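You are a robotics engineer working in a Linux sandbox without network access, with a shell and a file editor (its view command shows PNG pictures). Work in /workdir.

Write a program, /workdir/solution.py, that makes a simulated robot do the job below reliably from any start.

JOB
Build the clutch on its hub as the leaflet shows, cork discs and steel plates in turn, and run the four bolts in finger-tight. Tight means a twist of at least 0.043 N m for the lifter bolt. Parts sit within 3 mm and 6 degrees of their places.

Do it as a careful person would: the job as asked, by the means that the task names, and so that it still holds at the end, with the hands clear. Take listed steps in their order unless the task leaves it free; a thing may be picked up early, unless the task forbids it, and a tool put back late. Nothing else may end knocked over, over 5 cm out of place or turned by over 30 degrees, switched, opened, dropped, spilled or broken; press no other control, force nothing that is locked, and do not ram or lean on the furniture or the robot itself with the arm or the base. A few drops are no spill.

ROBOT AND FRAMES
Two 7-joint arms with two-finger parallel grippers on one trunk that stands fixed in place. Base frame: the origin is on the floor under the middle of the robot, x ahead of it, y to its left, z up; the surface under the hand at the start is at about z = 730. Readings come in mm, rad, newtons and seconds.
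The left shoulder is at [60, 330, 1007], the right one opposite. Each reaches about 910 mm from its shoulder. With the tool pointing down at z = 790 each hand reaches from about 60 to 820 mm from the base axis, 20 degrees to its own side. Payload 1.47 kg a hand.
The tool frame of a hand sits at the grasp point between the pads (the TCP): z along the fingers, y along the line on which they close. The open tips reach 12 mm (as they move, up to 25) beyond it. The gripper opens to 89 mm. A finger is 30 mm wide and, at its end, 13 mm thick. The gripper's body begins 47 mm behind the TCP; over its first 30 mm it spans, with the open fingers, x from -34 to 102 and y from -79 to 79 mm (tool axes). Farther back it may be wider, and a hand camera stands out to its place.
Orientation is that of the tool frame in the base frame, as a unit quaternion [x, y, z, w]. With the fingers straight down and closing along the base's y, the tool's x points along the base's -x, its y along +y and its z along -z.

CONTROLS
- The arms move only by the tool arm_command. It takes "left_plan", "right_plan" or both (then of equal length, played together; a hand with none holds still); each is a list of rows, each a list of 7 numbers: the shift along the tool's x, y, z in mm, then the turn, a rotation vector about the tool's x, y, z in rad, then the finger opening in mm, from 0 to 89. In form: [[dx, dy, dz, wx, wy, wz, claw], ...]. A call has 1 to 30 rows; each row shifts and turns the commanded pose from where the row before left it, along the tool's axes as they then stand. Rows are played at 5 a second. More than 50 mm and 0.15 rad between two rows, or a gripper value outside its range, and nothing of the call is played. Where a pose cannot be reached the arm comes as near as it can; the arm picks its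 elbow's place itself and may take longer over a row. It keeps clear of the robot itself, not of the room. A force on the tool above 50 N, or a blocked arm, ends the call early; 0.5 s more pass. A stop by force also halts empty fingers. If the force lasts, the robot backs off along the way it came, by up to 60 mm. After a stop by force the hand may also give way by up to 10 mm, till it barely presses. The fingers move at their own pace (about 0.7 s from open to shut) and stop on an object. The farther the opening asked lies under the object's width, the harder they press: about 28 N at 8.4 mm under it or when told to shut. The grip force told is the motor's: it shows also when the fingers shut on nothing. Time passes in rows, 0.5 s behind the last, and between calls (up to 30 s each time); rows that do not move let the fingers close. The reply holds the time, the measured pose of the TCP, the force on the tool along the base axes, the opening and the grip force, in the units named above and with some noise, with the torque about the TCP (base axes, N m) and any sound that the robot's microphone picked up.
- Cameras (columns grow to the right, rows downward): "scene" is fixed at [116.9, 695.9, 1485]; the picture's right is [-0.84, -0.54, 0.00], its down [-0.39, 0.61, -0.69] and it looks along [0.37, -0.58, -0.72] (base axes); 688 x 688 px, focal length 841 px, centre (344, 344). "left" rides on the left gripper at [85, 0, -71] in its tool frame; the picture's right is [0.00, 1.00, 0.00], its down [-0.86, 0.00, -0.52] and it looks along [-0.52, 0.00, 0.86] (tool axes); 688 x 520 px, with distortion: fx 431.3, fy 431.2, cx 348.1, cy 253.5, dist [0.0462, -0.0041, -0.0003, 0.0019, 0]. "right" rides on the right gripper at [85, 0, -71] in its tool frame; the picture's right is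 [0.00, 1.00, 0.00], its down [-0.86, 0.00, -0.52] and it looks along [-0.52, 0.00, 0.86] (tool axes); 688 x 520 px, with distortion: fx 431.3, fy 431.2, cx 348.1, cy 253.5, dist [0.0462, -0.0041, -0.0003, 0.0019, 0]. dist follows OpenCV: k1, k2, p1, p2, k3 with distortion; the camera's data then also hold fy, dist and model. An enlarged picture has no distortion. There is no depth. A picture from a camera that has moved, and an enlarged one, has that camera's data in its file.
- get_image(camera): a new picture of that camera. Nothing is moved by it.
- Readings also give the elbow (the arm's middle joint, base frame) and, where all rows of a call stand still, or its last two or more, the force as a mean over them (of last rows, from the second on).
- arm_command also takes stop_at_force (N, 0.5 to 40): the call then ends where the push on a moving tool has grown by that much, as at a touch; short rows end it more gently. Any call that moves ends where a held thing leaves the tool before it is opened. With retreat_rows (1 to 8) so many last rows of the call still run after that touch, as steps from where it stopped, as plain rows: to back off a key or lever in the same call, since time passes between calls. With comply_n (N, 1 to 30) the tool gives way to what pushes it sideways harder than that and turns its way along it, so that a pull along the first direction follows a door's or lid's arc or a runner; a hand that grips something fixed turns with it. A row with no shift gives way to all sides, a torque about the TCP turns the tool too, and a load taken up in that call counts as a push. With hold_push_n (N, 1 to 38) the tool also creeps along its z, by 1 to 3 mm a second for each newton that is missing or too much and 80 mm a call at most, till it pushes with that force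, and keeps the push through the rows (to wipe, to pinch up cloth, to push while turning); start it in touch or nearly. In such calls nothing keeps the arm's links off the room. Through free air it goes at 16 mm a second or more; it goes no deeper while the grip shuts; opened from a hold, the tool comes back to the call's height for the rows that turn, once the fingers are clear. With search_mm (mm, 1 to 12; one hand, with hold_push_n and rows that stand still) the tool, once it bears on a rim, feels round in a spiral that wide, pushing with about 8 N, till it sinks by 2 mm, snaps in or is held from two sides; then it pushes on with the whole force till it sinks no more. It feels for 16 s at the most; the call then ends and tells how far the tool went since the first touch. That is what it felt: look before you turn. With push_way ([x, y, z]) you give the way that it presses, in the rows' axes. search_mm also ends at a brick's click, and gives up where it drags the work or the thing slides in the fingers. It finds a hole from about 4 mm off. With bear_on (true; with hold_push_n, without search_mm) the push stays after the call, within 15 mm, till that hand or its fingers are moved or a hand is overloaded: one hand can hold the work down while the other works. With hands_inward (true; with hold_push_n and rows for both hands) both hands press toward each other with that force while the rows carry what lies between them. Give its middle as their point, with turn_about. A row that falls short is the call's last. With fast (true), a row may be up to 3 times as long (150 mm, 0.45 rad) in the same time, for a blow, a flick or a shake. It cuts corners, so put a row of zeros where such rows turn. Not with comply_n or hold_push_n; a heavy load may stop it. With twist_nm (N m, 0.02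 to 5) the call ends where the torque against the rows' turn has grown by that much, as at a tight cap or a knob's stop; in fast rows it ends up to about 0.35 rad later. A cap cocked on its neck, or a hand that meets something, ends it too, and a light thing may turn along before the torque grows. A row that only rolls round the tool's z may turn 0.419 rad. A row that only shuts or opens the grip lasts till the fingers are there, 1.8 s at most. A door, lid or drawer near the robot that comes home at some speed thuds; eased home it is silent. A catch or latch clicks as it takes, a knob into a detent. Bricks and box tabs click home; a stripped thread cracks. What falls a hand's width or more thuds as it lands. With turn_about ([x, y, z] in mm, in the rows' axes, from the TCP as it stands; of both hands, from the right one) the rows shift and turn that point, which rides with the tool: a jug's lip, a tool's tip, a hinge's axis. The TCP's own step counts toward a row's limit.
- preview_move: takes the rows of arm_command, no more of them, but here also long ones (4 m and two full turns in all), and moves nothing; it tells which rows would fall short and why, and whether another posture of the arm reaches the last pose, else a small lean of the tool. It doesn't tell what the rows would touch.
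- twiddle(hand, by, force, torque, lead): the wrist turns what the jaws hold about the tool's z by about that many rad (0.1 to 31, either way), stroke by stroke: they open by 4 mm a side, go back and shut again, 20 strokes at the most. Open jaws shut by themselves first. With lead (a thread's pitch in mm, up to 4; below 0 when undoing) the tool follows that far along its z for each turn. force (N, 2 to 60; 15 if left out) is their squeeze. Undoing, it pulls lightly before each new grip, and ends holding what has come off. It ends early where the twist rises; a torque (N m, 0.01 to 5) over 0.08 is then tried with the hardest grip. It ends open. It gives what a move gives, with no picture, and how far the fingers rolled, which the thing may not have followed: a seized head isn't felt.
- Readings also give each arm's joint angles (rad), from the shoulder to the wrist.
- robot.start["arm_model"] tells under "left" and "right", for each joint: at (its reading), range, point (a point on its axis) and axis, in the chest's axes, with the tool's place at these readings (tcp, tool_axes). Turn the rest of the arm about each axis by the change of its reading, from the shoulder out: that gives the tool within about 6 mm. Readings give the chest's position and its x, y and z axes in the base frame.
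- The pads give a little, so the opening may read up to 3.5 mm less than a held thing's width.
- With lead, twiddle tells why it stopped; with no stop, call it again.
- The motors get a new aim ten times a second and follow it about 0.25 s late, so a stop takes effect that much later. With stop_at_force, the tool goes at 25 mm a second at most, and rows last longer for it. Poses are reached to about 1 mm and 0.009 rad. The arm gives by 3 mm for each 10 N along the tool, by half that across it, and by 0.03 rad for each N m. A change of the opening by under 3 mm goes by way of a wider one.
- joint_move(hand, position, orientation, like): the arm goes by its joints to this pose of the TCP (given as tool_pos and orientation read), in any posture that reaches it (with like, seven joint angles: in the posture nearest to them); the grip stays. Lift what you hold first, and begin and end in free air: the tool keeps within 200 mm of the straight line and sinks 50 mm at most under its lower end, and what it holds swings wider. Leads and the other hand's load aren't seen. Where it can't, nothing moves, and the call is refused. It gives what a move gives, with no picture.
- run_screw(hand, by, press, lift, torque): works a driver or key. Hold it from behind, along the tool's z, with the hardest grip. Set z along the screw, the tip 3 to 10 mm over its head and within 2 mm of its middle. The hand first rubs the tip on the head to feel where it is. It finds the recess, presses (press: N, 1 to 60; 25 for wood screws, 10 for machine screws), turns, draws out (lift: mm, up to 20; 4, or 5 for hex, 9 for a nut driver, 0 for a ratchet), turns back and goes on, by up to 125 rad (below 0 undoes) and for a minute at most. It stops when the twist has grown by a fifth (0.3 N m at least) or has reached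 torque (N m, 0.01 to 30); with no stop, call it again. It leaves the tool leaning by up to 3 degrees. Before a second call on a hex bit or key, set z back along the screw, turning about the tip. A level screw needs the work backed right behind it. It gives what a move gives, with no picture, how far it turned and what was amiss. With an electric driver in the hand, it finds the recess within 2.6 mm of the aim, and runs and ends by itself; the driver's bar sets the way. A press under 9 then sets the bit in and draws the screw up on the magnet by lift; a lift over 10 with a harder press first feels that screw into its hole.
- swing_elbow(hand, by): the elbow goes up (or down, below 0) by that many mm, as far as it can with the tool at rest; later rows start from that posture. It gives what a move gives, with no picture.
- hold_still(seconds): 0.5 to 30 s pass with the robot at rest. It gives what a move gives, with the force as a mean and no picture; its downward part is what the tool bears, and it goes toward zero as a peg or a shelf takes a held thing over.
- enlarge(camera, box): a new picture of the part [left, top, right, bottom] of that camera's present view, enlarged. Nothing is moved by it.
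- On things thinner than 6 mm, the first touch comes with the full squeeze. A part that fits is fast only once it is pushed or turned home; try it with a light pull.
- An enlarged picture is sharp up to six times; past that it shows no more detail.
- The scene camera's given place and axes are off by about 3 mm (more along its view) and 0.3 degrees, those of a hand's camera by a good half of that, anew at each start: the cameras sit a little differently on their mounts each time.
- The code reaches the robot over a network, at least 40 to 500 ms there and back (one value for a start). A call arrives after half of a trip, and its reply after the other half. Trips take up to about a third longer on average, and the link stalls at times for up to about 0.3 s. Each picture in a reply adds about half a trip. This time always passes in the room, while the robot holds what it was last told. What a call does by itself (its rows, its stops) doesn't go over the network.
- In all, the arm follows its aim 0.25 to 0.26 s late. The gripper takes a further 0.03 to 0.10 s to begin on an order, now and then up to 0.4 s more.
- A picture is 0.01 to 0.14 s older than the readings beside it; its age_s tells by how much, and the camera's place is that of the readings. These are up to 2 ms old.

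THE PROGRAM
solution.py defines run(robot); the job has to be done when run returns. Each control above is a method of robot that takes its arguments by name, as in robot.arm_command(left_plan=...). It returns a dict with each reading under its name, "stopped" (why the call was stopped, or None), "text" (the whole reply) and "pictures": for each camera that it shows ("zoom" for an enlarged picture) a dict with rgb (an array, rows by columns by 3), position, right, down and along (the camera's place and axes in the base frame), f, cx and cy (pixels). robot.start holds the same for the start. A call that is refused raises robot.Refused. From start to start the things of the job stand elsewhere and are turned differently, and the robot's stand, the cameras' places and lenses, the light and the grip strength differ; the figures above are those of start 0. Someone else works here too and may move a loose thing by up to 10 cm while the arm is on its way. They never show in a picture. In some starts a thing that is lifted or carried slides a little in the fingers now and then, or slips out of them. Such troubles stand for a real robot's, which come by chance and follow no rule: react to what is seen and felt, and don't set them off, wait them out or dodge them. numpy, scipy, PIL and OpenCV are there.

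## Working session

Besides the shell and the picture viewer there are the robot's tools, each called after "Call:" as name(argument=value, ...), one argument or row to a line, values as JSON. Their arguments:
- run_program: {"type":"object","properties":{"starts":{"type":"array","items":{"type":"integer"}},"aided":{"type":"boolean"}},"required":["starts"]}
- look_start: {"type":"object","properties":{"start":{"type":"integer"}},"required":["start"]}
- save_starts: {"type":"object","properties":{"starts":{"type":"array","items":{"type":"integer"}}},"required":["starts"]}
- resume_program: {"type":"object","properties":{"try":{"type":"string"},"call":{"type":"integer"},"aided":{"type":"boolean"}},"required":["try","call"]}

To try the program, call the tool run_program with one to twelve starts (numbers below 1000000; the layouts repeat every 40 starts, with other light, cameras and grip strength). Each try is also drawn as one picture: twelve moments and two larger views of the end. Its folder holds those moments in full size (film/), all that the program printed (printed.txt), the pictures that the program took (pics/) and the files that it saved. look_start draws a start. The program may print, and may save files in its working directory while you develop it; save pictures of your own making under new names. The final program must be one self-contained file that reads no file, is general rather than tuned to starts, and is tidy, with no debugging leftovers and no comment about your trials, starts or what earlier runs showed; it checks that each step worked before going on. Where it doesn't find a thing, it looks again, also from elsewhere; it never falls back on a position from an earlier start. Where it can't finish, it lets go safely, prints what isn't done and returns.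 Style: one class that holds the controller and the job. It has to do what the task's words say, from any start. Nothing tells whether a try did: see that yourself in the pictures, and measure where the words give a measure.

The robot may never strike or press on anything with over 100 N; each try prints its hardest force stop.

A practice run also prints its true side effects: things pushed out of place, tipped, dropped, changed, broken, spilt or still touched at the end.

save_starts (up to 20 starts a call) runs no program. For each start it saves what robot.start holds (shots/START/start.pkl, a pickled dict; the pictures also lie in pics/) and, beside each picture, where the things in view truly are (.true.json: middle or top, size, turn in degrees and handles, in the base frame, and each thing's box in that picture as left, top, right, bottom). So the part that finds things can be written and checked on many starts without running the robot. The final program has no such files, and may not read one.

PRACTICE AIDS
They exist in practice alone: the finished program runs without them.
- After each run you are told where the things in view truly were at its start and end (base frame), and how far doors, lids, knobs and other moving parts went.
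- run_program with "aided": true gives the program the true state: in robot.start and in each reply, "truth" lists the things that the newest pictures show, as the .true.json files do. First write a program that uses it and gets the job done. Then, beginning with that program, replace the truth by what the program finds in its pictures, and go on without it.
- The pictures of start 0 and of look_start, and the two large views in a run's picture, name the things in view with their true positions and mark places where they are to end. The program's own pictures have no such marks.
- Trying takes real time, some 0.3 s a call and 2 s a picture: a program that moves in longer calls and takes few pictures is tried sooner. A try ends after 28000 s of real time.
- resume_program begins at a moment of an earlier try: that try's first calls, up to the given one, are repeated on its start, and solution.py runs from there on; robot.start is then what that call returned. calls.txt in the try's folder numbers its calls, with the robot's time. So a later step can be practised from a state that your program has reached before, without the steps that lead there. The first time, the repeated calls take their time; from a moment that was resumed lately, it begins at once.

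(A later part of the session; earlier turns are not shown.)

```bash
cd /workdir; cat src/e_room.py; cat src/p_handle.py
```

```text
# ------------------------------------------------------------ room and grips
# Obstacles are rows of x, y, z and a radius.

def surface(model):
    """Points spread over a shape, a few mm apart."""
    points = [model.edges[:, :3]]
    for x, y, inner, outer, bottom, top in model.tubes:
        for radius in np.linspace(inner, outer, int((outer - inner) / 6) + 2):
            levels = int((top - bottom) / 6) + 2 if radius in (inner, outer) else 2
            ring = circle(radius, max(6, int(radius * 1.8)), (x, y))[0]
            points += [ring + z * UP for z in np.linspace(bottom, top, levels)]
    points = np.vstack(points)
    return points[np.unique(np.rint(points / [2, 2, 1]), axis=0, return_index=True)[1]]


SURFACES = {kind: surface(model) for kind, model in SHAPES.items()}
BASE_PLATE = np.mgrid[-56:57:4, -66:67:4, -3:-2].reshape(3, -1).T


def skin(thing):
    return to_world(thing.pose, SURFACES[thing.kind])


def middle(thing):
    return to_world(thing.pose, UP * SHAPES[thing.kind].height / 2)


def balls(points, radius):
    return np.c_[points, np.full(len(points), radius)]


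def box_gaps(boxes, points, radii):
    """For each box, how far the nearest ball is from it; below zero if one is inside."""
    low, high = np.float32(boxes.transpose(1, 2, 0)[..., None])
    coordinates = np.ascontiguousarray(points.T[:, None], np.float32)
    outside = np.maximum(low - coordinates, coordinates - high)
    return (np.sqrt((np.maximum(outside, 0) ** 2).sum(0)) + np.minimum(outside.max(0), 0) - radii).min(1, initial=99.0)


def ball_gap(first, second):
    if not len(first) or not len(second):
        return 99.0
    return (cdist(first[:, :3], second[:, :3]) - first[:, 3:] - second[:, 3]).min()


def arm_balls(points):
    """Balls that fill an arm from the elbow to the wrist."""
    return balls(np.vstack([np.linspace(points[3], points[4], 7), np.linspace(points[4], points[6], 3)[1:]]), 55)


def poses_between(start, end, step):
    """Poses along a straight line, both ends included, at most a step apart."""
    change = change_between(start, end)
    count = int(max(1, np.ceil(norm(change[:3]) / step), np.ceil(norm(change[3:]) / 0.12)))
    return [moved(start, change * k / count) for k in range(count + 1)]


def hand_axes(yaw, lean):
    """Tool axes; a positive lean raises the camera, and at yaw 180 the camera is ahead."""
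    return about_z(yaw) @ about_y(lean) @ FINGERS_DOWN


def make_grip(thing, frame, yaw, lean, point, below, width, cost, across=None, play=7.0, squeeze=9.0, least=None):
    """A grip on a point, with the fingers reaching so far below it along the frame's z.

    The point lies so far across the pads from their middle; left out, it lies over their lowest corner.
    """
    axes, slant = frame @ hand_axes(yaw, lean), np.radians(abs(lean))
    if across is None:
        across = np.sign(lean) * min(below / (2 * np.sin(slant) + 1e-9) - 16, 0)
        back = (below - (16 - abs(across)) * np.sin(slant)) / np.cos(slant)
    else:
        back = below * np.cos(slant)
    pose = (point - axes @ [across, 0, tip_reach(width) - back], axes)
    return Record(local=compose(inverse(thing.pose), pose), way=frame[:, 2], width=width, cost=cost,
                  opening=width + play, claw=width - squeeze,
                  point=to_local(thing.pose, point), below=below, least=below - 1.2 if least is None else least,
                  floored=False)


def rim_grips(thing):
    """Pinches across the rim of a disc or plate, with upright fingers or with their corners.

    The farther the fingers reach past the rim, the surer the grip; the last resort is to feel for what lies under it.
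    """
    cork, half = thing.kind == "cork", SHAPES[thing.kind].height / 2
    outer = CORK_TEETH if cork else 51.1
    for lean, reach, cost in ((0, 3, 0), (30, 5, 3), (45, 5, 3), (0, 1.7, 3), (45, 2.7, 6), (0, -0.5, 7), (30, -0.5, 12)):
        inner, least = 40.1 if lean else 37.3, max(-0.8, reach - 1.2 - 0.5 * thing.failures)
        for angle, side in product(range(15 if lean and not cork else 0, 360, 30), (-90, 90)):
            point = to_world(thing.pose, spoke(float(angle)) * (inner + outer) / 2 + half * UP)
            grip = make_grip(thing, thing.pose[1], angle + side, lean, point, half + reach, outer - inner, cost,
                             None if lean else 0, squeeze=7.5, least=half + least)
            grip.floored = reach < 0
            yield grip


def plate_grips(thing):
    """Pinches across the raised rim of the pressure plate."""
    for angle, side, (rank, lean) in product(range(0, 360, 15), (-90, 90), enumerate((30, 45))):
        point = to_world(thing.pose, spoke(float(angle)) * 41 + 9.5 * UP)
        yield make_grip(thing, thing.pose[1], angle + side, lean, point, 4.0, 23.7, rank, least=1.5)


def star_grips(thing):
    """Grips over two sides of the star plate or over two opposite lobes, reaching past it where they can."""
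    point = to_world(thing.pose, 2.5 * UP)
    ways = [(0, 46.4, 0, 0), *((45, 59.6, lean, cost) for lean, cost in ((0, 1), (15, 4), (-15, 5), (30, 5), (45, 6)))]
    for yaw, (aside, width, lean, cost), (below, rank) in product(range(0, 360, 90), ways, ((4.2, 0), (2.6, 1))):
        yield make_grip(thing, thing.pose[1], yaw + aside, lean, point, below, width, cost + rank, play=8, least=1.7)


def standing_grips(thing):
    """Grips on the upper end of a spring or bolt that stands: its coils, the flats of its head or its shank."""
    head_up = thing.kind == "bolt" and thing.pose[1][2, 2] > 0
    if thing.kind == "spring":
        point, below, width, leans = middle(thing) + 5 * UP, 7, 16, ((30, 0), (15, 1), (42, 2), (0, 3))
    elif head_up:
        point, below, width, leans = to_world(thing.pose, 18.5 * UP), 3.5, 10.5, ((15, 0), (0, 1), (30, 1), (42, 3))
    else:
        point, below, width, leans = to_world(thing.pose, 3.5 * UP), 5, 5.8, ((0, 0), (35, 1), (45, 1))
    frame = thing.pose[1] if head_up else np.eye(3)
    for yaw in range(0, 360, 15):
        askew = head_up * abs(wrap(yaw - 30, 60)) / 15
        for lean, cost in leans:
            yield make_grip(thing, frame, yaw, lean, point, below, width, cost + askew, play=9)
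        for lean, across in ((0, -10), (0, 10), (-10, -10), (10, 10)):
            yield make_grip(thing, frame, yaw, lean, point, min(below, 4.5), width, 4 + askew, across, play=9)


def lying_grips(thing):
    """Grips across a spring or bolt that lies or leans, or on its ends; those from far behind let it be stood up."""
    spring = thing.kind == "spring"
    for way in thing.pose[1][:, 2] * [[1], [-1]]:
        point, width = (middle(thing) + 3.5 * way, 16) if spring else (to_world(thing.pose, 13.6 * UP), 13.5)
        for lean, across, cost in ((60, None, 0.5), (52, None, 0.5), (45, None, 1.5), (35, None, 2), (20, None, 1),
                                   (-20, None, 2), (0, 0, 0), (0, -9, 1), (0, 9, 1), (10, 10, 2), (-10, -10, 2)):
            yield make_grip(thing, np.eye(3), heading(way), lean, point, 5, width, cost, across, play=9.5, least=1)
        for lean, across in ((0, 0), (0, -10), (0, 10), (10, 10), (-10, -10)) if not stands(thing) else ():
            yield make_grip(thing, np.eye(3), heading(way) + 90, lean, middle(thing), 4, 21.5, 4, across, play=9, least=2)


def stands(thing, degrees=37):
    return abs(thing.pose[1][2, 2]) > np.cos(np.radians(degrees))


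def grips_on(thing):
    makers = {"cork": rim_grips, "steel": rim_grips, "gold": plate_grips, "star": star_grips}
    if thing.kind in makers:
        return list(makers[thing.kind](thing))
    return [*standing_grips(thing)] * int(stands(thing)) + [*lying_grips(thing)] * (not stands(thing, 10))


def as_load(thing, tool, width):
    """A thing as it sits in a hand; a spring's axis is taken to point toward the hand."""
    held = compose(inverse(tool), thing.pose)
    if thing.kind == "spring" and held[1][2, 2] > 0:
        held = compose(held, (SHAPES["spring"].height * UP, about_y(180)))
    return Record(kind=thing.kind, held=held, width=width)


def tipping(kind, axes):
    """The rotation vector that takes a part with these axes to the nearest way in which it can rest."""
    tilt = degrees_between(axes[:, 2], UP)
    rests = {"spring": (0, 90, 180), "bolt": (0, 72)}.get(kind, (0,))
    return unit(np.cross(UP, axes[:, 2])) * np.radians(min((rest - tilt for rest in rests), key=abs))


def over_base(hub, point, margin=0.0):
    return (abs(to_local(hub.pose, point)[:2]) < BASE_SIZE + margin).all()


def clear_run(thing, way, obstacles, floor):
    """How far a thing has to be pushed one way till it stands free, or None if it meets something first."""
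    points, centre = skin(thing), middle(thing)
    radius = norm((points - centre)[:, :2]).max()
    above = obstacles[obstacles[:, 2] + obstacles[:, 3] > floor + 3.5]
    beside = above[above[:, 2] - above[:, 3] < floor + 15]
    lengths = np.arange(0.0, 84, 4)
    free, passing = ((cdist((centre + np.outer(lengths, way))[:, :2], group[:, :2]) - group[:, 3]).min(1, initial=99.0)
                     for group in (above, beside))
    unhindered = np.minimum.accumulate(passing) > min(radius - 2, 6, passing[0] - 0.5)
    return min(lengths[unhindered & (lengths > 12) & (free > radius + 1.5)], default=None)


def shoves_for(thing, obstacles, hub):
    """Pushes with the side of one slanting finger of the open hand, or of both fingers shut.

    The finger lands a little way out, goes in behind the thing till its tip is past the middle, and moves sideways.
    """
    points, centre = skin(thing), middle(thing)
    on_base = over_base(hub, centre)
    floor = BASE_TOP if on_base else points[:, 2].min()
    for angle in range(0, 360, 10):
        way = spoke(float(angle))
        length = clear_run(thing, way, obstacles, floor)
        if length is None:
            continue
        drops = on_base and not over_base(hub, centre + length * way, -3)
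        behind = centre - way * (((centre - points) @ way).max() + 20.5)
        level = BASE_TOP if over_base(hub, behind, 15) else floor
        for side, flip, bite, (rank, slope) in product((-90, 90), (-1, 1), (10, 8, 6, 4, 2), enumerate(SLOPES)):
            ahead, slant, opening = spoke(angle + side + 0.0), np.radians(slope), WIDE_OPEN * (slope < 50)
            along = ahead * np.cos(slant) - UP * np.sin(slant)
            axes = np.c_[flip * way, np.cross(along, flip * way), along]
            tip = np.r_[(behind + bite * ahead)[:2], level + 1 + max([9.5, 12.8] * np.cos([slant]) - [0, 4] * np.sin([slant]))]
            start = (tip - axes @ [0, -np.sign(axes[2, 1]) * opening / 2, tip_reach(opening)], axes)
            cost = (length / 25 + 0.3 * rank + 1.5 * (slope < 25) + 0.15 * (9 - bite) ** 2 + 3 * max(0, -way[0])
                    + 1.5 * drops + 4 * (level > points[:, 2].max() - 4))
            yield Record(start=start, inward=12 * ahead * (slope < 40), bite=bite, way=way, length=length + 6,
                         opening=opening, cost=cost)


def stops_of(shove):
    """Poses along a shove: the push first, then the ways in and out."""
    (position, axes), push = shove.start, shove.length * shove.way
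    offsets = [*np.linspace(0 * push, push, 7), *(end - shove.inward - back * axes[:, 2]
                                                  for end in (push, 0 * push) for back in (0, 20, DRAW_BACK))]
    return [(position + offset, axes) for offset in offsets]


def rake_paths(thing, hub):
    """Paths for a level cork disc: down beside the hub, in under the flange, round the column past a thing, and out."""
    bearing, inside, outside = heading(middle(thing) - hub.pose[0]), COLUMN + CORK_TEETH + 2.5, 2 * CORK_TEETH + 4
    stops = [(outside, -62, 50), (outside, -62, 8.5), *((inside, angle, 8.5) for angle in range(-62, 23, 6)),
             (outside, 18, 8.5), (outside, 18, 50)]
    return [np.array([hub.pose[0] + radius * spoke(bearing + sense * angle) + z * UP for radius, angle, z in stops])
            for sense in (1, -1)]

    # ------------------------------------------------------------ picking up

    def tries_at(self, pose):
        """How often the fingers have been set to work at about this pose."""
        return sum(norm(pose[0] - position) < 15 and abs(np.diag(axes.T @ pose[1])).min() > 0.88 for position, axes in self.tried)

    def clash(self, pose, opening):
        """How far the finger tips at this pose would be in a rib, a board or the bench."""
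        x, y = np.mgrid[-15:16:2, -9:10:2].reshape(2, -1)
        tips = to_world(pose, np.c_[x, y + np.sign(y) * opening / 2, np.full(len(x), tip_reach(opening))])
        return (self.ground[cells_of(tips)] - tips[:, 2]).max()

    def can_fit(self, hand, thing, grip, obstacles):
        """Whether a grip lets a hand put a thing on the hub without taking hold of it anew."""
        if thing.kind not in SLIM:
            return True
        load = as_load(thing, compose(thing.pose, grip.local), grip.width)
        if load.held[1][2, 2] > -0.62 or stands(thing, 10):
            return load.held[1][2, 2] <= -0.62
        position = next(position for kind, position in STEPS[len(self.built):] if kind == thing.kind)
        return any(depth < POST_TOP - 2 for _, depth in self.turns_for(hand, load, position, obstacles))

    def best_grip(self, thing, least=np.inf):
        """The grip that suits a thing best, with its hand, or None if none costs under the least."""
        obstacles, over_hub = self.surroundings(thing), (self.hub.pose[0] + 100 * UP, hand_axes(180, 0))
        handicaps = {hand: 2 * rank + 2 * (self.posture(hand, over_hub) is None) + 3 * self.setbacks.count((hand, thing.kind))
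                     for rank, hand in enumerate(self.hands_for(middle(thing)))}
        grips = [(grip, compose(thing.pose, grip.local)) for grip in grips_on(thing)]
        grips = [(grip.cost + 4 * self.tries_at(pose) + 3 * np.clip(self.clash(pose, grip.opening) + 0.3, 0, 3), grip, pose)
                 for grip, pose in grips]
        best = None
        for cost, grip, pose in sorted(grips, key=itemgetter(0)):
            if cost + min(handicaps.values()) >= least:
                break
            room = self.room(pose, obstacles, grip.opening, grip.width)
            cost += 1.2 * max(0, 4 - room) * (not grip.floored) + 6 * self.is_hidden(HANDS[0], pose, thing)
            stops = [(pose[0] + HOVER * grip.way + z * UP, pose[1]) for z in (0, 25, 60, 100)]
            for hand, handicap in handicaps.items():
                strain = self.strain(hand, pose, obstacles) if room > -0.3 and cost + handicap < least else None
                if strain is None or cost + handicap + strain >= least or not all(
                        self.room(stop, obstacles, grip.opening) > min(room, 2) - 0.5
                        and self.strain(hand, stop, obstacles) is not None for stop in stops):
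                    continue
                final = self.can_fit(hand, thing, grip, obstacles)
                total = cost + handicap + strain + 8 * (not final)
                if total < least:
                    least, best = total, Record(**vars(grip), hand=hand, final=final)
                    best.note = ('grip', hand, thing.kind, 'cost %.1f room %.1f' % (least, room), 'final' if final else 'TRANSFER', 'at', to_world(thing.pose, grip.point), 'tilt %.0f below %.1f width %.1f clash %.1f' % (degrees_between(thing.pose[1][:, 2], UP), grip.below, grip.width, self.clash(pose, grip.opening)), 'z', pose[1][:, 2])  #D
        return best

    def close_in(self, hand, thing, grip):
        """Brings the open fingers round a thing; tells whether they are where they should be."""
        for _ in range(3):
            before, goal = self.push(hand), compose(thing.pose, grip.local)
            free = self.slide(hand, (goal[0] + grip.floored * UP, goal[1]), 3, stop_at_force=8)
            if grip.floored or not free:
                self.press(hand, 3, -grip.way)
            bears = self.push(hand) - before > 1.7
            if not self.see_again(hand, thing, spread(1, 1, 1, 1)):
                return False
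            miss = to_world(self.tool(hand), to_local(grip.local, grip.point)) - to_world(thing.pose, grip.point)
            depth, aside = grip.below - miss @ grip.way, abs(miss @ goal[1][:, 1])
            log('  close in', miss, 'depth %.1f of %.1f aside %.1f' % (depth, grip.below, aside), 'push %.1f' % (self.push(hand) - before))  #D
            if aside < 2.5 and depth > grip.least and (bears or grip.floored or depth < grip.below + 1.4):
                return True
            if bears and aside < 2.5:
                return False
            self.shift(hand, 4 * grip.way)
        return False

    def push(self, hand):
        return self.state[hand + "_force"][2]

    def holds(self, hand):
        load = self.load[hand]
        return load is not None and self.opening(hand) > load.width - 2.2

    def has_lost(self, hand):
        return self.load[hand] is not None and not self.holds(hand)

    def see_load(self, hand, doubt, also=()):
        """Measures where the held thing sits in the hand; gives the picture, or None if it is not seen."""
        load = self.load[hand]
        guess = Record(kind=load.kind, pose=compose(self.tool(hand), load.held))
        view = self.look(hand, np.vstack([skin(guess), *also]), 3)
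        found = fit(view, load.kind, guess.pose, doubt)
        log('  load sc %.2f' % found.score, 'slid', change_between(load.held, compose(inverse(view.tool), found.pose)) * [1, 1, 1, 57, 57, 57], 'opening', self.opening(hand), self.state[hand + '_finger_force'])  #D
        if found.score < 0.4:
            return None
        load.held = compose(inverse(view.tool), found.pose)
        return view

    def lift_off(self, hand):
        """Raises the held thing, first drawing it out from under the hub's flange and the discs on it."""
        points = to_local(self.hub.pose, self.load_points(hand, self.aim[hand]))
        overhang = CORK_TEETH if self.built else FLANGE
        under = (norm(points[:, :2]) < overhang + 2) & (points[:, 2] < FLANGE_TOP)
        if under.any():
            self.shift(hand, UP * np.clip(FLANGE_TOP - 7 - points[under, 2].max(), 0.5, 12), 3)
            way = unit(points.mean(0) * [1, 1, 0]) @ self.hub.pose[1].T
            self.shift(hand, way * (overhang + 3.5 - norm(points[:, :2]).min()), 4, stop_at_force=10)
        self.shift(hand, 26 * UP, 5)

    def drag(self, hand, thing, grip):
        """Slides a disc or plate off what it lies on, with the shut fingers on its rim."""
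        centre, length = middle(thing), 32
        others = np.vstack([skin(other) for other in [self.hub, *self.loose] if norm(middle(other) - centre) > 40])
        outward = unit(to_world(thing.pose, grip.point) - centre)
        way = max((outward, -outward), key=lambda way: min(60, norm((others - centre - length * way)[:, :2]).min())
                  * self.area[cells_of(centre + 60 * way)][0])
        self.set_claw(hand, 2)
        self.shift(hand, -20 * grip.way, 2, stop_at_force=3)
        self.shift(hand, length * way, 4, hold_push_n=4, push_way=(-grip.way @ self.aim[hand][1]).tolist())
        self.shift(hand, 20 * grip.way)
        thing.pose = (thing.pose[0] + length * way, thing.pose[1])
        log('DRAGGED', desc(thing), way)  #D

    def pick_up(self, thing, grip):
        """One go at picking a thing up; tells whether it is in the hand."""
        log(*grip.note)  #D
        hand, pose, thick = grip.hand, compose(thing.pose, grip.local), False
        self.make_way_for(hand)
        self.set_claw(hand, grip.opening)
        self.tried.append(pose)
        if not self.travel(hand, (pose[0] + HOVER * grip.way, pose[1])):
            return False
        if self.see_again(hand, thing, thing.doubt + spread(1, 1, 1, 1)) and self.close_in(hand, thing, grip):
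            self.load[hand] = as_load(thing, self.tool(hand), grip.width)
            self.set_claw(hand, grip.claw, 2)
            log('  shut', self.opening(hand), self.state[hand + '_finger_force'], self.state[hand + '_force'])  #D
            thick = self.opening(hand) > grip.width + 1.3
            if self.holds(hand) and not thick:
                self.lift_off(hand)
                if thing.kind in RINGS: log('WEIGHT', thing.kind, self.call('hold_still', seconds=8)[hand + '_mean force'])  #D
                if self.holds(hand) and (self.see_load(hand, spread(1.5, 1.5, 3, 3)) or not grip.final):
                    self.load[hand].width = self.opening(hand)
                    self.loose = without(self.loose, thing)
                    return True
            self.let_go(hand, grip.opening)
        self.shift(hand, HOVER * grip.way)
        if thing.kind in RINGS and not self.is_on_hub(thing) and (thick or thing.failures % 4 == 0):
            self.drag(hand, thing, grip)
        return False

    def let_go(self, hand, opening):
        self.load[hand] = None
        self.set_claw(hand, opening, 2)

    # ---------------------------------------------------------------- fitting

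    def tool_for(self, load, place, height):
        """The tool's pose that holds a load over its place on the hub, at a height."""
        goal = compose(self.hub.pose, (np.r_[place[0][:2], height], place[1]))
        return compose(goal, inverse(load.held))

    def turns_for(self, hand, load, position, obstacles):
        """The ways to turn a load over its position, best first: each a place and the height it can go down to."""
        mouth, choices = DRUM_TOP if load.kind in RINGS else POST_TOP, []
        heights = np.arange(mouth + 6, max(position[2], mouth - 12), -0.5)
        for angle in range(0, 360, SHAPES[load.kind].period if load.kind not in SLIM else 15):
            place = (np.array(position, float), about_z(angle))
            strains = [self.strain(hand, self.tool_for(load, place, mouth + rise), obstacles, 0.4) for rise in (0, 50)]
            if None in strains:
                continue
            clear = bisect(heights, False, key=lambda z: self.room(self.tool_for(load, place, z), obstacles,
                                                                   load.width + RELEASE, load.width) < 0.8)
            if clear:
                depth = heights[clear - 1]
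                choices.append((max(strains) + 0.25 * depth + max(0, depth - mouth + 6), place, depth))
        if load is self.load[hand]: log('turns', [(round(float(c[0]), 1), round(float(c[2]), 1)) for c in sorted(choices, key=itemgetter(0))[:4]])  #D
        return [choice[1:] for choice in sorted(choices, key=itemgetter(0))]

    def hub_in(self, view, part):
        """The hub's pose as this view shows it, from whatever lies nearest to the part's place."""
        if part.kind in RINGS:
            return fit(view, "hub", self.hub.pose, spread(1.2, 0.8, 0.3, 0.3), [part, *self.built])
        if part.kind in ("gold", "spring"):
            return fit(view, "posts", self.hub.pose, spread(1.2, 0.5, 0.05, 0.3))
        mark = next(thing for thing in self.built if thing.kind == ("gold" if part.kind == "star" else "star"))
        covers = [thing for thing in (part, *self.built) if thing.kind == part.kind]
        found = fit(view, mark.kind, mark.pose, spread(1.2, 0.5, 0.5, 0.5), covers)
        return Record(pose=(self.hub.pose[0] + found.pose[0] - mark.pose[0], self.hub.pose[1]), score=found.score)

    def line_up(self, hand, place, height, tolerance, tries=6):
        """Brings the load over its place until the picture shows it within the tolerance."""
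        load, goal = self.load[hand], (np.r_[place[0][:2], height], place[1])
        posts = to_world(self.hub.pose, [(*post, POST_TOP) for post in POSTS])
        offsets = [np.zeros(3)]
        for attempt in range(tries):
            pose = self.tool_for(load, place, height)
            self.slide(hand, (pose[0] + np.mean(offsets[-3:], 0), pose[1]), 3, stop_at_force=6)
            view = self.holds(hand) and self.see_load(hand, spread(0.7, 0.7, 1.5, 1.5), [posts - 7, posts + 7])
            if not view:
                return False
            part = Record(kind=load.kind, pose=compose(view.tool, load.held))
            hub = self.hub_in(view, part)
            miss = change_between(compose(hub.pose, goal), part.pose)
            log('  miss', miss * [1, 1, 1, 57, 57, 57], 'hub', to_world(hub.pose, goal[0]) - to_world(self.hub.pose, goal[0]), 'sc %.2f' % hub.score, 'F', self.state[hand + '_force'])  #D
            if norm(miss[:2]) < tolerance * (1 + 0.15 * attempt) and norm(miss[3:]) < 0.04:
                return True
            asked = to_world(self.aim[hand], load.held[0]) - to_world(self.hub.pose, goal[0])
            offsets.append((asked - miss[:3]) * [1, 1, 0])
        return norm(miss[:2]) < 2.5 * tolerance

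    def sink(self, hand, way_down, enough):
        """Lowers the load onto the posts; tells whether it went down far enough."""
        start = self.tool(hand)[0][2]
        if not self.shift(hand, -way_down * UP, 1.2, stop_at_force=3.5) and start - self.tool(hand)[0][2] < enough:
            self.press(hand, 5, rows=2, search_mm=2.5)
        log('  sank %.1f of %.1f' % (start - self.tool(hand)[0][2], way_down), self.state[hand + '_force'])  #D
        return start - self.tool(hand)[0][2] >= enough

    def put_on(self, hand, position):
        """Takes the load to where it can be let go, unless it slips out; gives its place as it is turned, or None."""
        load = self.load[hand]
        kind, mouth = load.kind, DRUM_TOP if load.kind in RINGS else POST_TOP
        over = {"cork": 0.7, "steel": 0.7, "bolt": 5}.get(kind, 2)
        for turned, depth in self.turns_for(hand, load, position, self.obstacles(hand))[:4]:
            height = max(depth, mouth + over)
            if self.travel(hand, self.tool_for(load, turned, height + 14)) or self.has_lost(hand):
                break
        else:
            return None
        for _ in range(3):
            lined_up = self.holds(hand) and self.line_up(hand, turned, height, 0.9 if kind in RINGS else 0.7)
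            if lined_up and (kind in RINGS or self.sink(hand, height - depth, height - max(depth + 1, mouth - 2.5))):
                return turned
            if self.has_lost(hand):
                return turned
            self.shift(hand, 6 * UP, 3)
        return None

    # ------------------------------------------------------------------ bolts

    def height_of(self, thing):
        return to_local(self.hub.pose, thing.pose[0])[2]

    def see_bolt(self, hand, bolt):
        """Measures a bolt in its post; gives the way from the finger tips to their place on its head, or None."""
        view = self.look(hand, to_world(self.hub.pose, [(*post, POST_TOP + 6) for post in POSTS]), 12)
        hub = self.hub_in(view, bolt)
        seat = to_local(self.hub.pose, bolt.pose[0])
        found = fit(view, "bolt", (to_world(hub.pose, seat), bolt.pose[1]), spread(0.5, 2, 3, 3), any_twist=True)
        seat[2] = to_local(hub.pose, found.pose[0])[2]
        log('  bolt', desc(found), to_local(hub.pose, found.pose[0]), 'hub sc %.2f' % hub.score)  #D
        if min(found.score, hub.score) < 0.4:
            return None
        bolt.pose, bolt.seen = (to_world(self.hub.pose, seat), found.pose[1]), True
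        return to_world(hub.pose, seat + 16.3 * UP) - to_world(view.tool, tip_reach(10) * UP)

    def strokes(self, hand, offset, rolls):
        """Moves by an offset and turns a bolt by strokes of so many rows; tells whether they met a twist."""
        start = (self.aim[hand][0] + offset, self.aim[hand][1])
        rows = [(0, 4), *[(ROLL, 4)] * rolls, (0, 4), (0, 15), *[(-ROLL, 15)] * rolls, (0, 15)]
        rows = [[0, 0, 0, 0, 0, np.radians(roll), claw] for roll, claw in rows] * (29 // len(rows))
        if self.play(hand, [[*offset @ start[1], 0, 0, 0, 15]] + rows, twist_nm=FINGER_TIGHT):
            return False
        met = "torque" in self.state["stopped"]
        self.set_claw(hand, 15)
        self.slide(hand, start)
        return met

    def run_in(self, hand, bolt):
        """Turns a bolt with the fingers until it is down on its post and tight; tells whether it is.

        Beside other bolts the fingers only have room while they close along a side of the square of posts.
        """
        crowded = any(other.kind == "bolt" and 10 < norm(other.pose[0] - bolt.pose[0]) < 36 for other in self.built)
        self.set_claw(hand, 15)
        obstacles, over, choices = self.obstacles(hand), bolt.pose[0] + (tip_reach(10) + 26) * UP, []
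        for rolls, side in product((2,) if crowded else (5, 2), range(0, 360, 90)):
            sweep = [(over, self.hub.pose[1] @ hand_axes(side + ROLL * (1 - k), 0)) for k in range(rolls + 1)]
            strains = [self.strain(hand, pose, obstacles) for pose in sweep]
            if (self.hub.pose[0] - over) @ sweep[0][1][:, 0] > 0 and None not in strains:
                choices.append((max(strains) - rolls, rolls, sweep[0]))
        rolls = next((rolls for _, rolls, pose in sorted(choices, key=itemgetter(0)) if self.travel(hand, pose)), 0)
        if not rolls:
            return False
        met = tight = False
        for _ in range(36):
            before = heading(bolt.pose[1][:, 0])
            miss = self.see_bolt(hand, bolt)
            if miss is None:
                break
            log('HEIGHT %.1f' % self.height_of(bolt), 'hex %.1f' % wrap(heading(bolt.pose[1][:, 0]), 60), miss, self.state['t'])  #D
            tight = (met and abs(wrap(heading(bolt.pose[1][:, 0]) - before, 60)) < 4
                     and self.height_of(bolt) < BOLT_SEAT + 1.8)
            if tight:
                break
            if norm(miss) > 2.6:
                self.shift(hand, miss * 0.85, 2, stop_at_force=6)
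            met = norm(miss) <= 2.6 and self.strokes(hand, 0.4 * miss - rolls * 0.12 * UP, rolls)
        self.shift(hand, 25 * UP)
        return tight
```

```bash
cd /workdir; cat src/a_base.py src/m_core.py src/n_travel.py
```

```text
"""Builds a multi-plate clutch on its hub with two arms and their hand cameras.

Lengths are in mm, angles in radians unless a name or a docstring says degrees.
A pose is a pair (position, rotation matrix).
"""
from bisect import bisect
from functools import partial
from itertools import chain, islice, product
from operator import attrgetter, itemgetter
from types import SimpleNamespace as Record

import cv2
import numpy as np
from scipy.spatial.distance import cdist
from scipy.spatial.transform import Rotation

HANDS = ("left", "right")
RINGS, ROUND, SLIM = ("cork", "steel"), ("cork", "steel", "gold"), ("spring", "bolt")
UP = np.array([0.0, 0.0, 1.0])
FINGERS_DOWN = np.diag([-1.0, 1.0, -1.0])
TABLE = 730.0
BOARD_TOP, RIB_TOP = TABLE + 6, TABLE + 13
CRUISE = TABLE + 115
HOVER = 15.0
RELEASE = 5.5
ROLL = 23.0
FINGER_TIGHT = 0.1
OVERVIEW, CLOSE_VIEW = 390.0, 250.0
LIKELY = 0.4
DRAW_BACK = 45.0
SLOPES = (90, 60, 45, 38, 32, 27, 23)
WORK_AREA = np.array([(-140.0, -465.0), (420.0, 520.0)])


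# ---------------------------------------------------------------- geometry

def without(things, *left_out):
    return [thing for thing in things if all(thing is not other for other in left_out)]


def other_than(hand):
    return HANDS[1 - HANDS.index(hand)]


def unit(v):
    v = np.asarray(v, float)
    return v / np.maximum(norm(v), 1e-9)[..., None]


def norm(v):
    return np.sqrt(np.einsum("...i,...i->...", v, v))


def turn(vector):
    """Rotation matrix of a rotation vector."""
    return cv2.Rodrigues(np.array(vector, float))[0]


def turn_of(matrix):
    return cv2.Rodrigues(matrix)[0].ravel()


def about_x(degrees):
    return turn([np.radians(degrees), 0, 0])


def about_y(degrees):
    return turn([0, np.radians(degrees), 0])


def about_z(degrees):
    return turn([0, 0, np.radians(degrees)])


def swing(start, end):
    """The shortest rotation that takes one direction to another."""
    axis = np.cross(unit(start), unit(end))
    if norm(axis) < 1e-9:
        axis = np.cross(unit(start), [0.6, 0.8, 0.0]) * 1e-8
    return turn(unit(axis * 1e6) * np.arctan2(norm(axis), unit(start) @ unit(end)))


def degrees_between(a, b):
    return np.degrees(np.arccos(np.clip(unit(a) @ unit(b), -1, 1)))


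def wrap(value, period=360.0):
    return (value + period / 2) % period - period / 2


def heading(v):
    """Degrees from the x axis to a vector, seen from above."""
    return np.degrees(np.arctan2(v[1], v[0]))


def spoke(degrees):
    a = np.radians(degrees)
    return np.stack([np.cos(a), np.sin(a), 0 * a], -1)


def to_world(pose, points):
    return np.asarray(points, float) @ pose[1].T + pose[0]


def to_local(pose, points):
    return (np.asarray(points, float) - pose[0]) @ pose[1]


def compose(outer, inner):
    return to_world(outer, inner[0]), outer[1] @ inner[1]


def inverse(pose):
    return -pose[1].T @ pose[0], pose[1].T


# ------------------------------------------------------------------ the job

class Clutch:
    """Drives the robot and builds the clutch."""

    def __init__(self, robot):
        self.robot = robot
        self.state = dict(robot.start)
        self.arms = {hand: self.read_arm(hand) for hand in HANDS}
        self.aim = {hand: self.measured(hand) for hand in HANDS}
        self.claw = {hand: self.opening(hand) for hand in HANDS}
        self.mount = {hand: MOUNT for hand in HANDS}
        self.bench_edge = -487.0
        self.leaflet = np.zeros((0, 4))
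        self.bench = np.zeros(GRID.shape[:2], np.uint8)
        self.area = self.bench > 0
        self.ground = np.full(GRID.shape[:2], TABLE)
        self.tried, self.setbacks = [], []
        self.hub, self.sightings = None, []
        self.loose, self.built = [], []
        self.load = dict.fromkeys(HANDS)

    # -------------------------------------------------------------- readings

    def read_arm(self, hand):
        model = self.state["arm_model"][hand]
        chest, points = np.array(self.state["chest position"], float), np.array(model["point"], float)
        return Record(chest=chest, points=points, axes=unit(model["axis"]), at=np.array(model["at"]),
                      limits=np.array(model["range"]), shoulder=chest + points[0],
                      tool=(np.array(model["tcp"]), np.array(model["tool_axes"]).T),
                      side=1 if hand == "right" else -1)

    def call(self, control, **arguments):
        reply = getattr(self.robot, control)(**arguments)
        self.state.update(reply)
        return reply

    def measured(self, hand):
        return (np.array(self.state[hand + "_tool_pos"], float),
                Rotation.from_quat(self.state[hand + "_orientation"]).as_matrix())

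    def opening(self, hand):
        return float(np.clip(self.state[hand + "_opening"], 0, WIDE_OPEN))

    def tool(self, hand):
        """Best guess of the tool's pose: the reading and the aim each err by about as much."""
        change = change_between(self.aim[hand], self.measured(hand))
        return moved(self.aim[hand], change * (0.55 if norm(change[:3]) < 3 else 1))

    # ---------------------------------------------------------------- motion

    def play(self, hand, rows, **options):
        """Plays rows; tells whether they ran to their end."""
        rows = [[float(value) for value in row] for row in rows]
        reply = self.call("arm_command", **{hand + "_plan": rows}, **options)
        for row in rows:
            self.aim[hand] = compose(self.aim[hand], (row[:3], turn(row[3:6])))
        gave_way = "hold_push_n" in options or "comply_n" in options
        if reply["stopped"] or gave_way or norm(self.aim[hand][0] - self.measured(hand)[0]) > 8:
            self.aim[hand] = self.measured(hand)
        return not reply["stopped"]

    def follow(self, hand, poses, **options):
        """Moves the tool through poses, a row for each."""
        steps = [compose(inverse(a), b) for a, b in zip([self.aim[hand], *poses], poses)]
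        rows = [[*shift, *turn_of(axes), self.claw[hand]] for shift, axes in steps]
        return all(self.play(hand, rows[k:k + 30], **options) for k in range(0, len(rows), 30))

    def slide(self, hand, pose, step=20.0, **options):
        """Moves the tool along a straight line, so many mm a row."""
        return self.follow(hand, poses_between(self.aim[hand], pose, step)[1:], **options)

    def shift(self, hand, offset, step=20.0, **options):
        return self.slide(hand, (self.aim[hand][0] + offset, self.aim[hand][1]), step, **options)

    def set_claw(self, hand, opening, rows=1):
        self.claw[hand] = float(np.clip(opening, 0, WIDE_OPEN))
        self.play(hand, [[0, 0, 0, 0, 0, 0, self.claw[hand]]] * rows)

    def press(self, hand, force, way=-UP, rows=5, **options):
        """Creeps on along a way until the tool pushes with a force."""
        self.play(hand, [[0, 0, 0, 0, 0, 0, self.claw[hand]]] * rows, hold_push_n=force,
                  push_way=(way @ self.aim[hand][1]).tolist(), **options)

    def posture(self, hand, pose):
        """Joint angles that reach a pose and keep the arm off the wall, or None."""
        for lean in (0, 25, 50, 80):
            angles = arm_angles(self.arms[hand], pose, lean)
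            if angles is None or hand == "left":
                return angles
            if forearm_edge(*arm_chain(self.arms[hand], angles)[:2]) > self.bench_edge:
                return angles
        return None

    def swing_to(self, hand, pose, angles, splits=3):
        """A move by the joints, split up if it is refused; tells whether it got there."""
        try:
            reply = self.call("joint_move", hand=hand, position=pose[0].tolist(), like=angles.tolist(),
                              orientation=Rotation.from_matrix(pose[1]).as_quat().tolist())
        except self.robot.Refused as refusal:
            log('REFUSED', refusal)  #D
            between = 0.6 * self.joints(hand) + 0.4 * angles
            return (splits > 0 and self.swing_to(hand, arm_chain(self.arms[hand], between)[2], between, splits - 1)
                    and self.swing_to(hand, pose, angles, splits - 1))
        arrived = not reply["stopped"] and norm(self.measured(hand)[0] - pose[0]) < 6
        self.aim[hand] = pose if arrived else self.measured(hand)
        return arrived

    # -------------------------------------------------------------- pictures

    def picture(self, hand, box=(0, 0, *FRAME)):
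        reply = self.call("enlarge", camera=hand, box=[int(side) for side in box])
        view = make_view(reply["pictures"]["zoom"])
        view.hand, view.tool = hand, self.tool(hand)
        view.pose = compose(view.tool, self.mount[hand])
        return view

    def look(self, hand, points=None, margin=8.0):
        """A picture, enlarged to these points and a margin in mm, with the fingers masked out."""
        box = (0, 0, *FRAME)
        if points is not None:
            local = to_local(compose(self.tool(hand), self.mount[hand]), np.atleast_2d(points))
            depth = np.maximum(local[:, 2:], 30)
            pixels, pad = LENS_CENTRE + LENS_FOCAL * local[:, :2] / depth, LENS_FOCAL * margin / depth
            low, high = (np.clip(corner, 0, FRAME) for corner in ((pixels - pad).min(0), (pixels + pad).max(0)))
            size = FRAME * min(1, max(*((high - low) / FRAME), 0.17))
            corner = np.clip((low + high - size) / 2, 0, FRAME - size)
            box = (*corner, *(corner + size))
        view = self.picture(hand, box)
        for block in hand_boxes(self.opening(hand))[:6]:
            corners = project(view, to_world(view.tool, box_corners(block + [[-0.5], [0.5]])))
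            cv2.fillConvexPoly(view.free, cv2.convexHull(np.rint(corners).astype(np.int32)), 0)
        return view

    def calibrate(self, hand):
        """Finds where the camera really sits on its hand, from the open fingers in its picture."""
        views = [self.picture(hand, (left, 248, left + 360, 520)) for left in (0, 328)]
        self.mount[hand] = mount_from_fingers(views, WIDE_OPEN - 0.1)

    # ---------------------------------------------------------------- travel

    def joints(self, hand):
        return np.array(self.state[hand + "_joint angles"], float)

    def surroundings(self, *left_out):
        """All that stands on the bench."""
        things = without([self.hub, *self.built, *self.loose], *left_out) if self.hub else []
        base = [balls(to_world(self.hub.pose, BASE_PLATE), 3)] if self.hub else []
        return np.vstack([self.leaflet, *base] + [balls(skin(thing), 0) for thing in things])

    def obstacles(self, hand):
        """All that a hand must keep clear of, the other arm included."""
        other = other_than(hand)
        points, _, tool = arm_chain(self.arms[other], self.joints(other))
        others_hand = to_world(tool, [(0, 0, -20), (0, -35, -70), (0, 35, -70), (55, 0, -80), (0, 0, -140)])
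        return np.vstack([self.surroundings(), arm_balls(points) + [0, 0, 0, 20], balls(others_hand, 70)])

    def room(self, pose, obstacles, opening, shut=None, floor=RIB_TOP + 4):
        """The least clearance of a hand at this pose; its body needs more than its fingers."""
        boxes = hand_boxes(opening, shut)
        local = to_local(pose, obstacles[:, :3])
        near = norm(local - [20, 0, -120]) < 200 + obstacles[:, 3]
        corners = to_world(pose, box_corners(boxes))
        gaps = np.minimum(box_gaps(boxes, local[near], obstacles[near, 3]),
                          corners[..., 1].min(1) - self.bench_edge + 14)
        return min(gaps[:4].min(), gaps[4:6].min() - 2, gaps[6:].min() - 5, corners[4:, :, 2].min() - floor)

    def arm_room(self, hand, angles, obstacles):
        points, ways, _ = arm_chain(self.arms[hand], angles)
        links = arm_balls(points)
        other_shoulder = self.arms[other_than(hand)].shoulder[:2] * [1, 0.8]
        gap = min(ball_gap(links, obstacles[obstacles[:, 2] > TABLE + 45]), links[:, 2].min() - TABLE - 85,
                  norm(links[-3:, :2] - other_shoulder).min() - 160)
        if hand == "right":
            gap = min(gap, forearm_edge(points, ways) - self.bench_edge + 5, links[:, 1].min() - 50 - self.bench_edge)
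        return gap

    def strain(self, hand, pose, obstacles, per_radian=0.0):
        """How awkward a pose is for an arm, with a cost for the way there; None where the arm cannot take it."""
        angles = self.posture(hand, pose)
        if (angles is None or angles[3] > 2.9 or abs(angles[5]) < 0.2 or abs(angles[6]) > 2.6
                or self.arm_room(hand, angles, obstacles) < 0):
            return None
        return (max(0, abs(angles[6]) - 1.6) + max(0, abs(angles[4]) - 1.0) + 8 * max(0, 0.4 - abs(angles[5]))
                + 4 * max(0, 1.0 - angles[3]) + 3 * max(0, angles[3] - 2.7) + 2 * abs(angles[2])
                + per_radian * abs(angles - self.joints(hand)).max())

    def load_points(self, hand, pose):
        load = self.load[hand]
        return to_world(compose(pose, load.held), SURFACES[load.kind][::5]) if load else np.zeros((0, 3))

    def lowest(self, hand, pose):
        corners = to_world(pose, box_corners(hand_boxes(self.opening(hand)))).reshape(-1, 3)
        return np.vstack([corners, self.load_points(hand, pose)])[:, 2].min()

    def lifted(self, hand, pose):
        return pose[0] + UP * max(0, CRUISE - self.lowest(hand, pose)), pose[1]

    def way_is_clear(self, hand, postures, obstacles):
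        """Whether an arm that goes through these postures draws away from all that is near and meets nothing."""
        poses = [arm_chain(self.arms[hand], angles)[2] for angles in postures]
        changes = np.array([change_between(poses[0], pose) for pose in poses])
        steps = np.diff(changes, axis=0, prepend=0)
        gone = np.cumsum(norm(steps[:, :3]) + 100 * norm(steps[:, 3:]))
        rooms = []
        for angles, pose in zip(postures, poses):
            carried = self.load_points(hand, pose)
            gaps = [self.room(pose, obstacles, self.opening(hand)), self.arm_room(hand, angles, obstacles) + 12]
            if len(carried):
                near = obstacles[norm(obstacles[:, :3] - carried.mean(0)) < 80 + obstacles[:, 3]]
                gaps += [ball_gap(balls(carried, 0), near), carried[:, 1].min() - self.bench_edge + 14]
            rooms.append(min(gaps))

        def keeps(values, enough, slope):
            ramps = np.minimum(values[0] + slope * gone, values[-1] + slope * (gone[-1] - gone))
            return (values >= np.minimum(enough, ramps - 2)).all()

        if norm(changes[:, :2]).max() < 8 and norm(changes[:, 3:]).max() < 0.1:
            return keeps(rooms, 2, 0)
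        return keeps(rooms, 10, 0.1) and keeps([self.lowest(hand, pose) for pose in poses], TABLE + 50, 0.6)

    def swing_is_clear(self, hand, start, end, obstacles):
        count = int(max(norm(change_between(*(arm_chain(self.arms[hand], angles)[2] for angles in (start, end)))[:3]),
                        250 * abs(end - start).max()) / 22)
        return self.way_is_clear(hand, np.linspace(start, end, count + 3), obstacles)

    def line_is_clear(self, hand, start, end, obstacles):
        postures = [arm_angles(self.arms[hand], pose) for pose in poses_between(start, end, 25)]
        return (all(angles is not None and abs(angles[6]) < 2.7 for angles in postures)
                and abs(np.diff(postures, axis=0)).max() < 0.7 and self.arm_room(hand, postures[-1], obstacles) > 0
                and self.way_is_clear(hand, postures, obstacles))

    def ready_pose(self, hand):
        return np.array([430, 470 if hand == "left" else self.bench_edge + 170, 1000.0]), hand_axes(180, 0)

    def rest_pose(self, hand):
        """A pose so high that the other arm can work under it."""
        return self.ready_pose(hand)[0] + [120, 0, 250], hand_axes(180, 45)

    def rise(self, hand):
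        """Lifts the tool straight up; unfolds the arm if it is cramped, and lifts the elbow if it has sunk."""
        self.slide(hand, self.lifted(hand, self.aim[hand]))
        if self.joints(hand)[3] > 2.75:
            outward = unit((self.aim[hand][0] - self.arms[hand].shoulder) * [1, 1, 0])
            self.shift(hand, 60 * outward + 20 * UP, stop_at_force=8)
        if abs(self.joints(hand)[2]) > 0.6:
            self.call("swing_elbow", hand=hand, by=300)
            log('ELBOW', np.degrees(self.joints(hand)).round())  #D

    def carry(self, hand, pose):
        """Takes the load to a pose along straight lines, without swinging it; tells whether it got there."""
        stops = [self.aim[hand], self.lifted(hand, self.aim[hand]), self.lifted(hand, pose), pose]
        legs, obstacles = list(zip(stops, stops[1:])), self.obstacles(hand)
        return (all(self.line_is_clear(hand, *leg, obstacles) for leg in legs)
                and not log('carry', hand, pose[0])  #D
                and self.follow(hand, [step for leg in legs for step in poses_between(*leg, 25)[1:]])
                and norm(self.measured(hand)[0] - pose[0]) < 6)

    def swing_by_route(self, hand, pose):
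        obstacles, over, ready = self.obstacles(hand), self.lifted(hand, pose), self.ready_pose(hand)
        high = self.lifted(hand, self.aim[hand])
        halfway, above = ((high[0] + over[0]) / 2 + [-40, 0, 80], ready[1]), (high[0] + 100 * UP, high[1])
        for route in ([], [over], [high], [high, over], [high, halfway, over], [above, over], [high, ready, over],
                      [above, ready, over]):
            route = [stop for stop in route if min(norm(change_between(stop, end)) for end in (self.aim[hand], pose)) > 1e-3]
            postures = [self.joints(hand)] + [self.posture(hand, stop) for stop in (*route, pose)]
            if all(angles is not None for angles in postures) and all(
                    self.swing_is_clear(hand, a, b, obstacles) for a, b in zip(postures, postures[1:])):
                log('travel', hand, len(route), pose[0], np.degrees(postures[-1]).round())  #D
                return all(self.swing_to(hand, stop, angles) for stop, angles in zip((*route, pose), postures[1:]))
        return False

    def travel(self, hand, pose):
        """Takes the tool, with its load if it has one, to a pose by a clear route; tells whether it got there."""
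        if self.load[hand] and self.carry(hand, pose):
            return True
        if not self.has_lost(hand) and self.swing_by_route(hand, pose):
            return True
        if self.has_lost(hand):
            return False
        log('RISE', hand, np.degrees(self.joints(hand)).round())  #D
        self.rise(hand)
        arrived = self.swing_by_route(hand, pose)
        if not arrived: log('NO TRAVEL', hand, pose[0], pose[1][:, 2], pose[1][:, 0])  #D
        return arrived

    def rest(self, hand):
        if norm(self.aim[hand][0] - self.rest_pose(hand)[0]) > 10:
            self.travel(hand, self.rest_pose(hand))

    def make_way_for(self, hand):
        self.rest(other_than(hand))

    def hands_for(self, point):
        return HANDS if point[1] > 0 else HANDS[::-1]

    def viewpoints(self, hand, point, distance, slope, bearings, obstacles):
        """Poses from which a camera sees a point at one elevation, each with its cost."""
        for bearing, roll in product(bearings[:1] if slope == 90 else bearings, range(0, 360, 30)):
            eye = point + distance * (about_z(bearing) @ about_y(-slope))[:, 0]
            camera = swing(-UP, point - eye) @ about_z(roll) @ about_x(180 - 9)
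            pose = compose((eye, camera), inverse(self.mount[hand]))
            if degrees_between(pose[1][:, 2], -UP) < 78 and self.lowest(hand, pose) > TABLE + 45:
                strain = self.strain(hand, pose, obstacles, 0.5)
                if strain is not None and self.room(pose, obstacles, WIDE_OPEN, self.opening(hand)) > 12:
                    yield strain, pose

    def view_from(self, hand, point, distance, slopes=(90, 75, 62), bearings=range(0, 360, 45)):
        """Takes a camera to where it sees a point from one of these elevations and bearings."""
        self.make_way_for(hand)
        obstacles, choices, tries = self.obstacles(hand), [], 4
        for slope in slopes:
            choices = [(cost - 2.5, pose) for cost, pose in choices]
            choices += self.viewpoints(hand, point, distance, slope, bearings, obstacles)
            choices.sort(key=itemgetter(0))
            while tries and choices and (choices[0][0] < 3 or slope == slopes[-1]):
                if self.travel(hand, choices.pop(0)[1]):
                    if self.opening(hand) < WIDE_OPEN - 2:
                        self.set_claw(hand, WIDE_OPEN)
                    return True
                tries -= 1
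        return False
```

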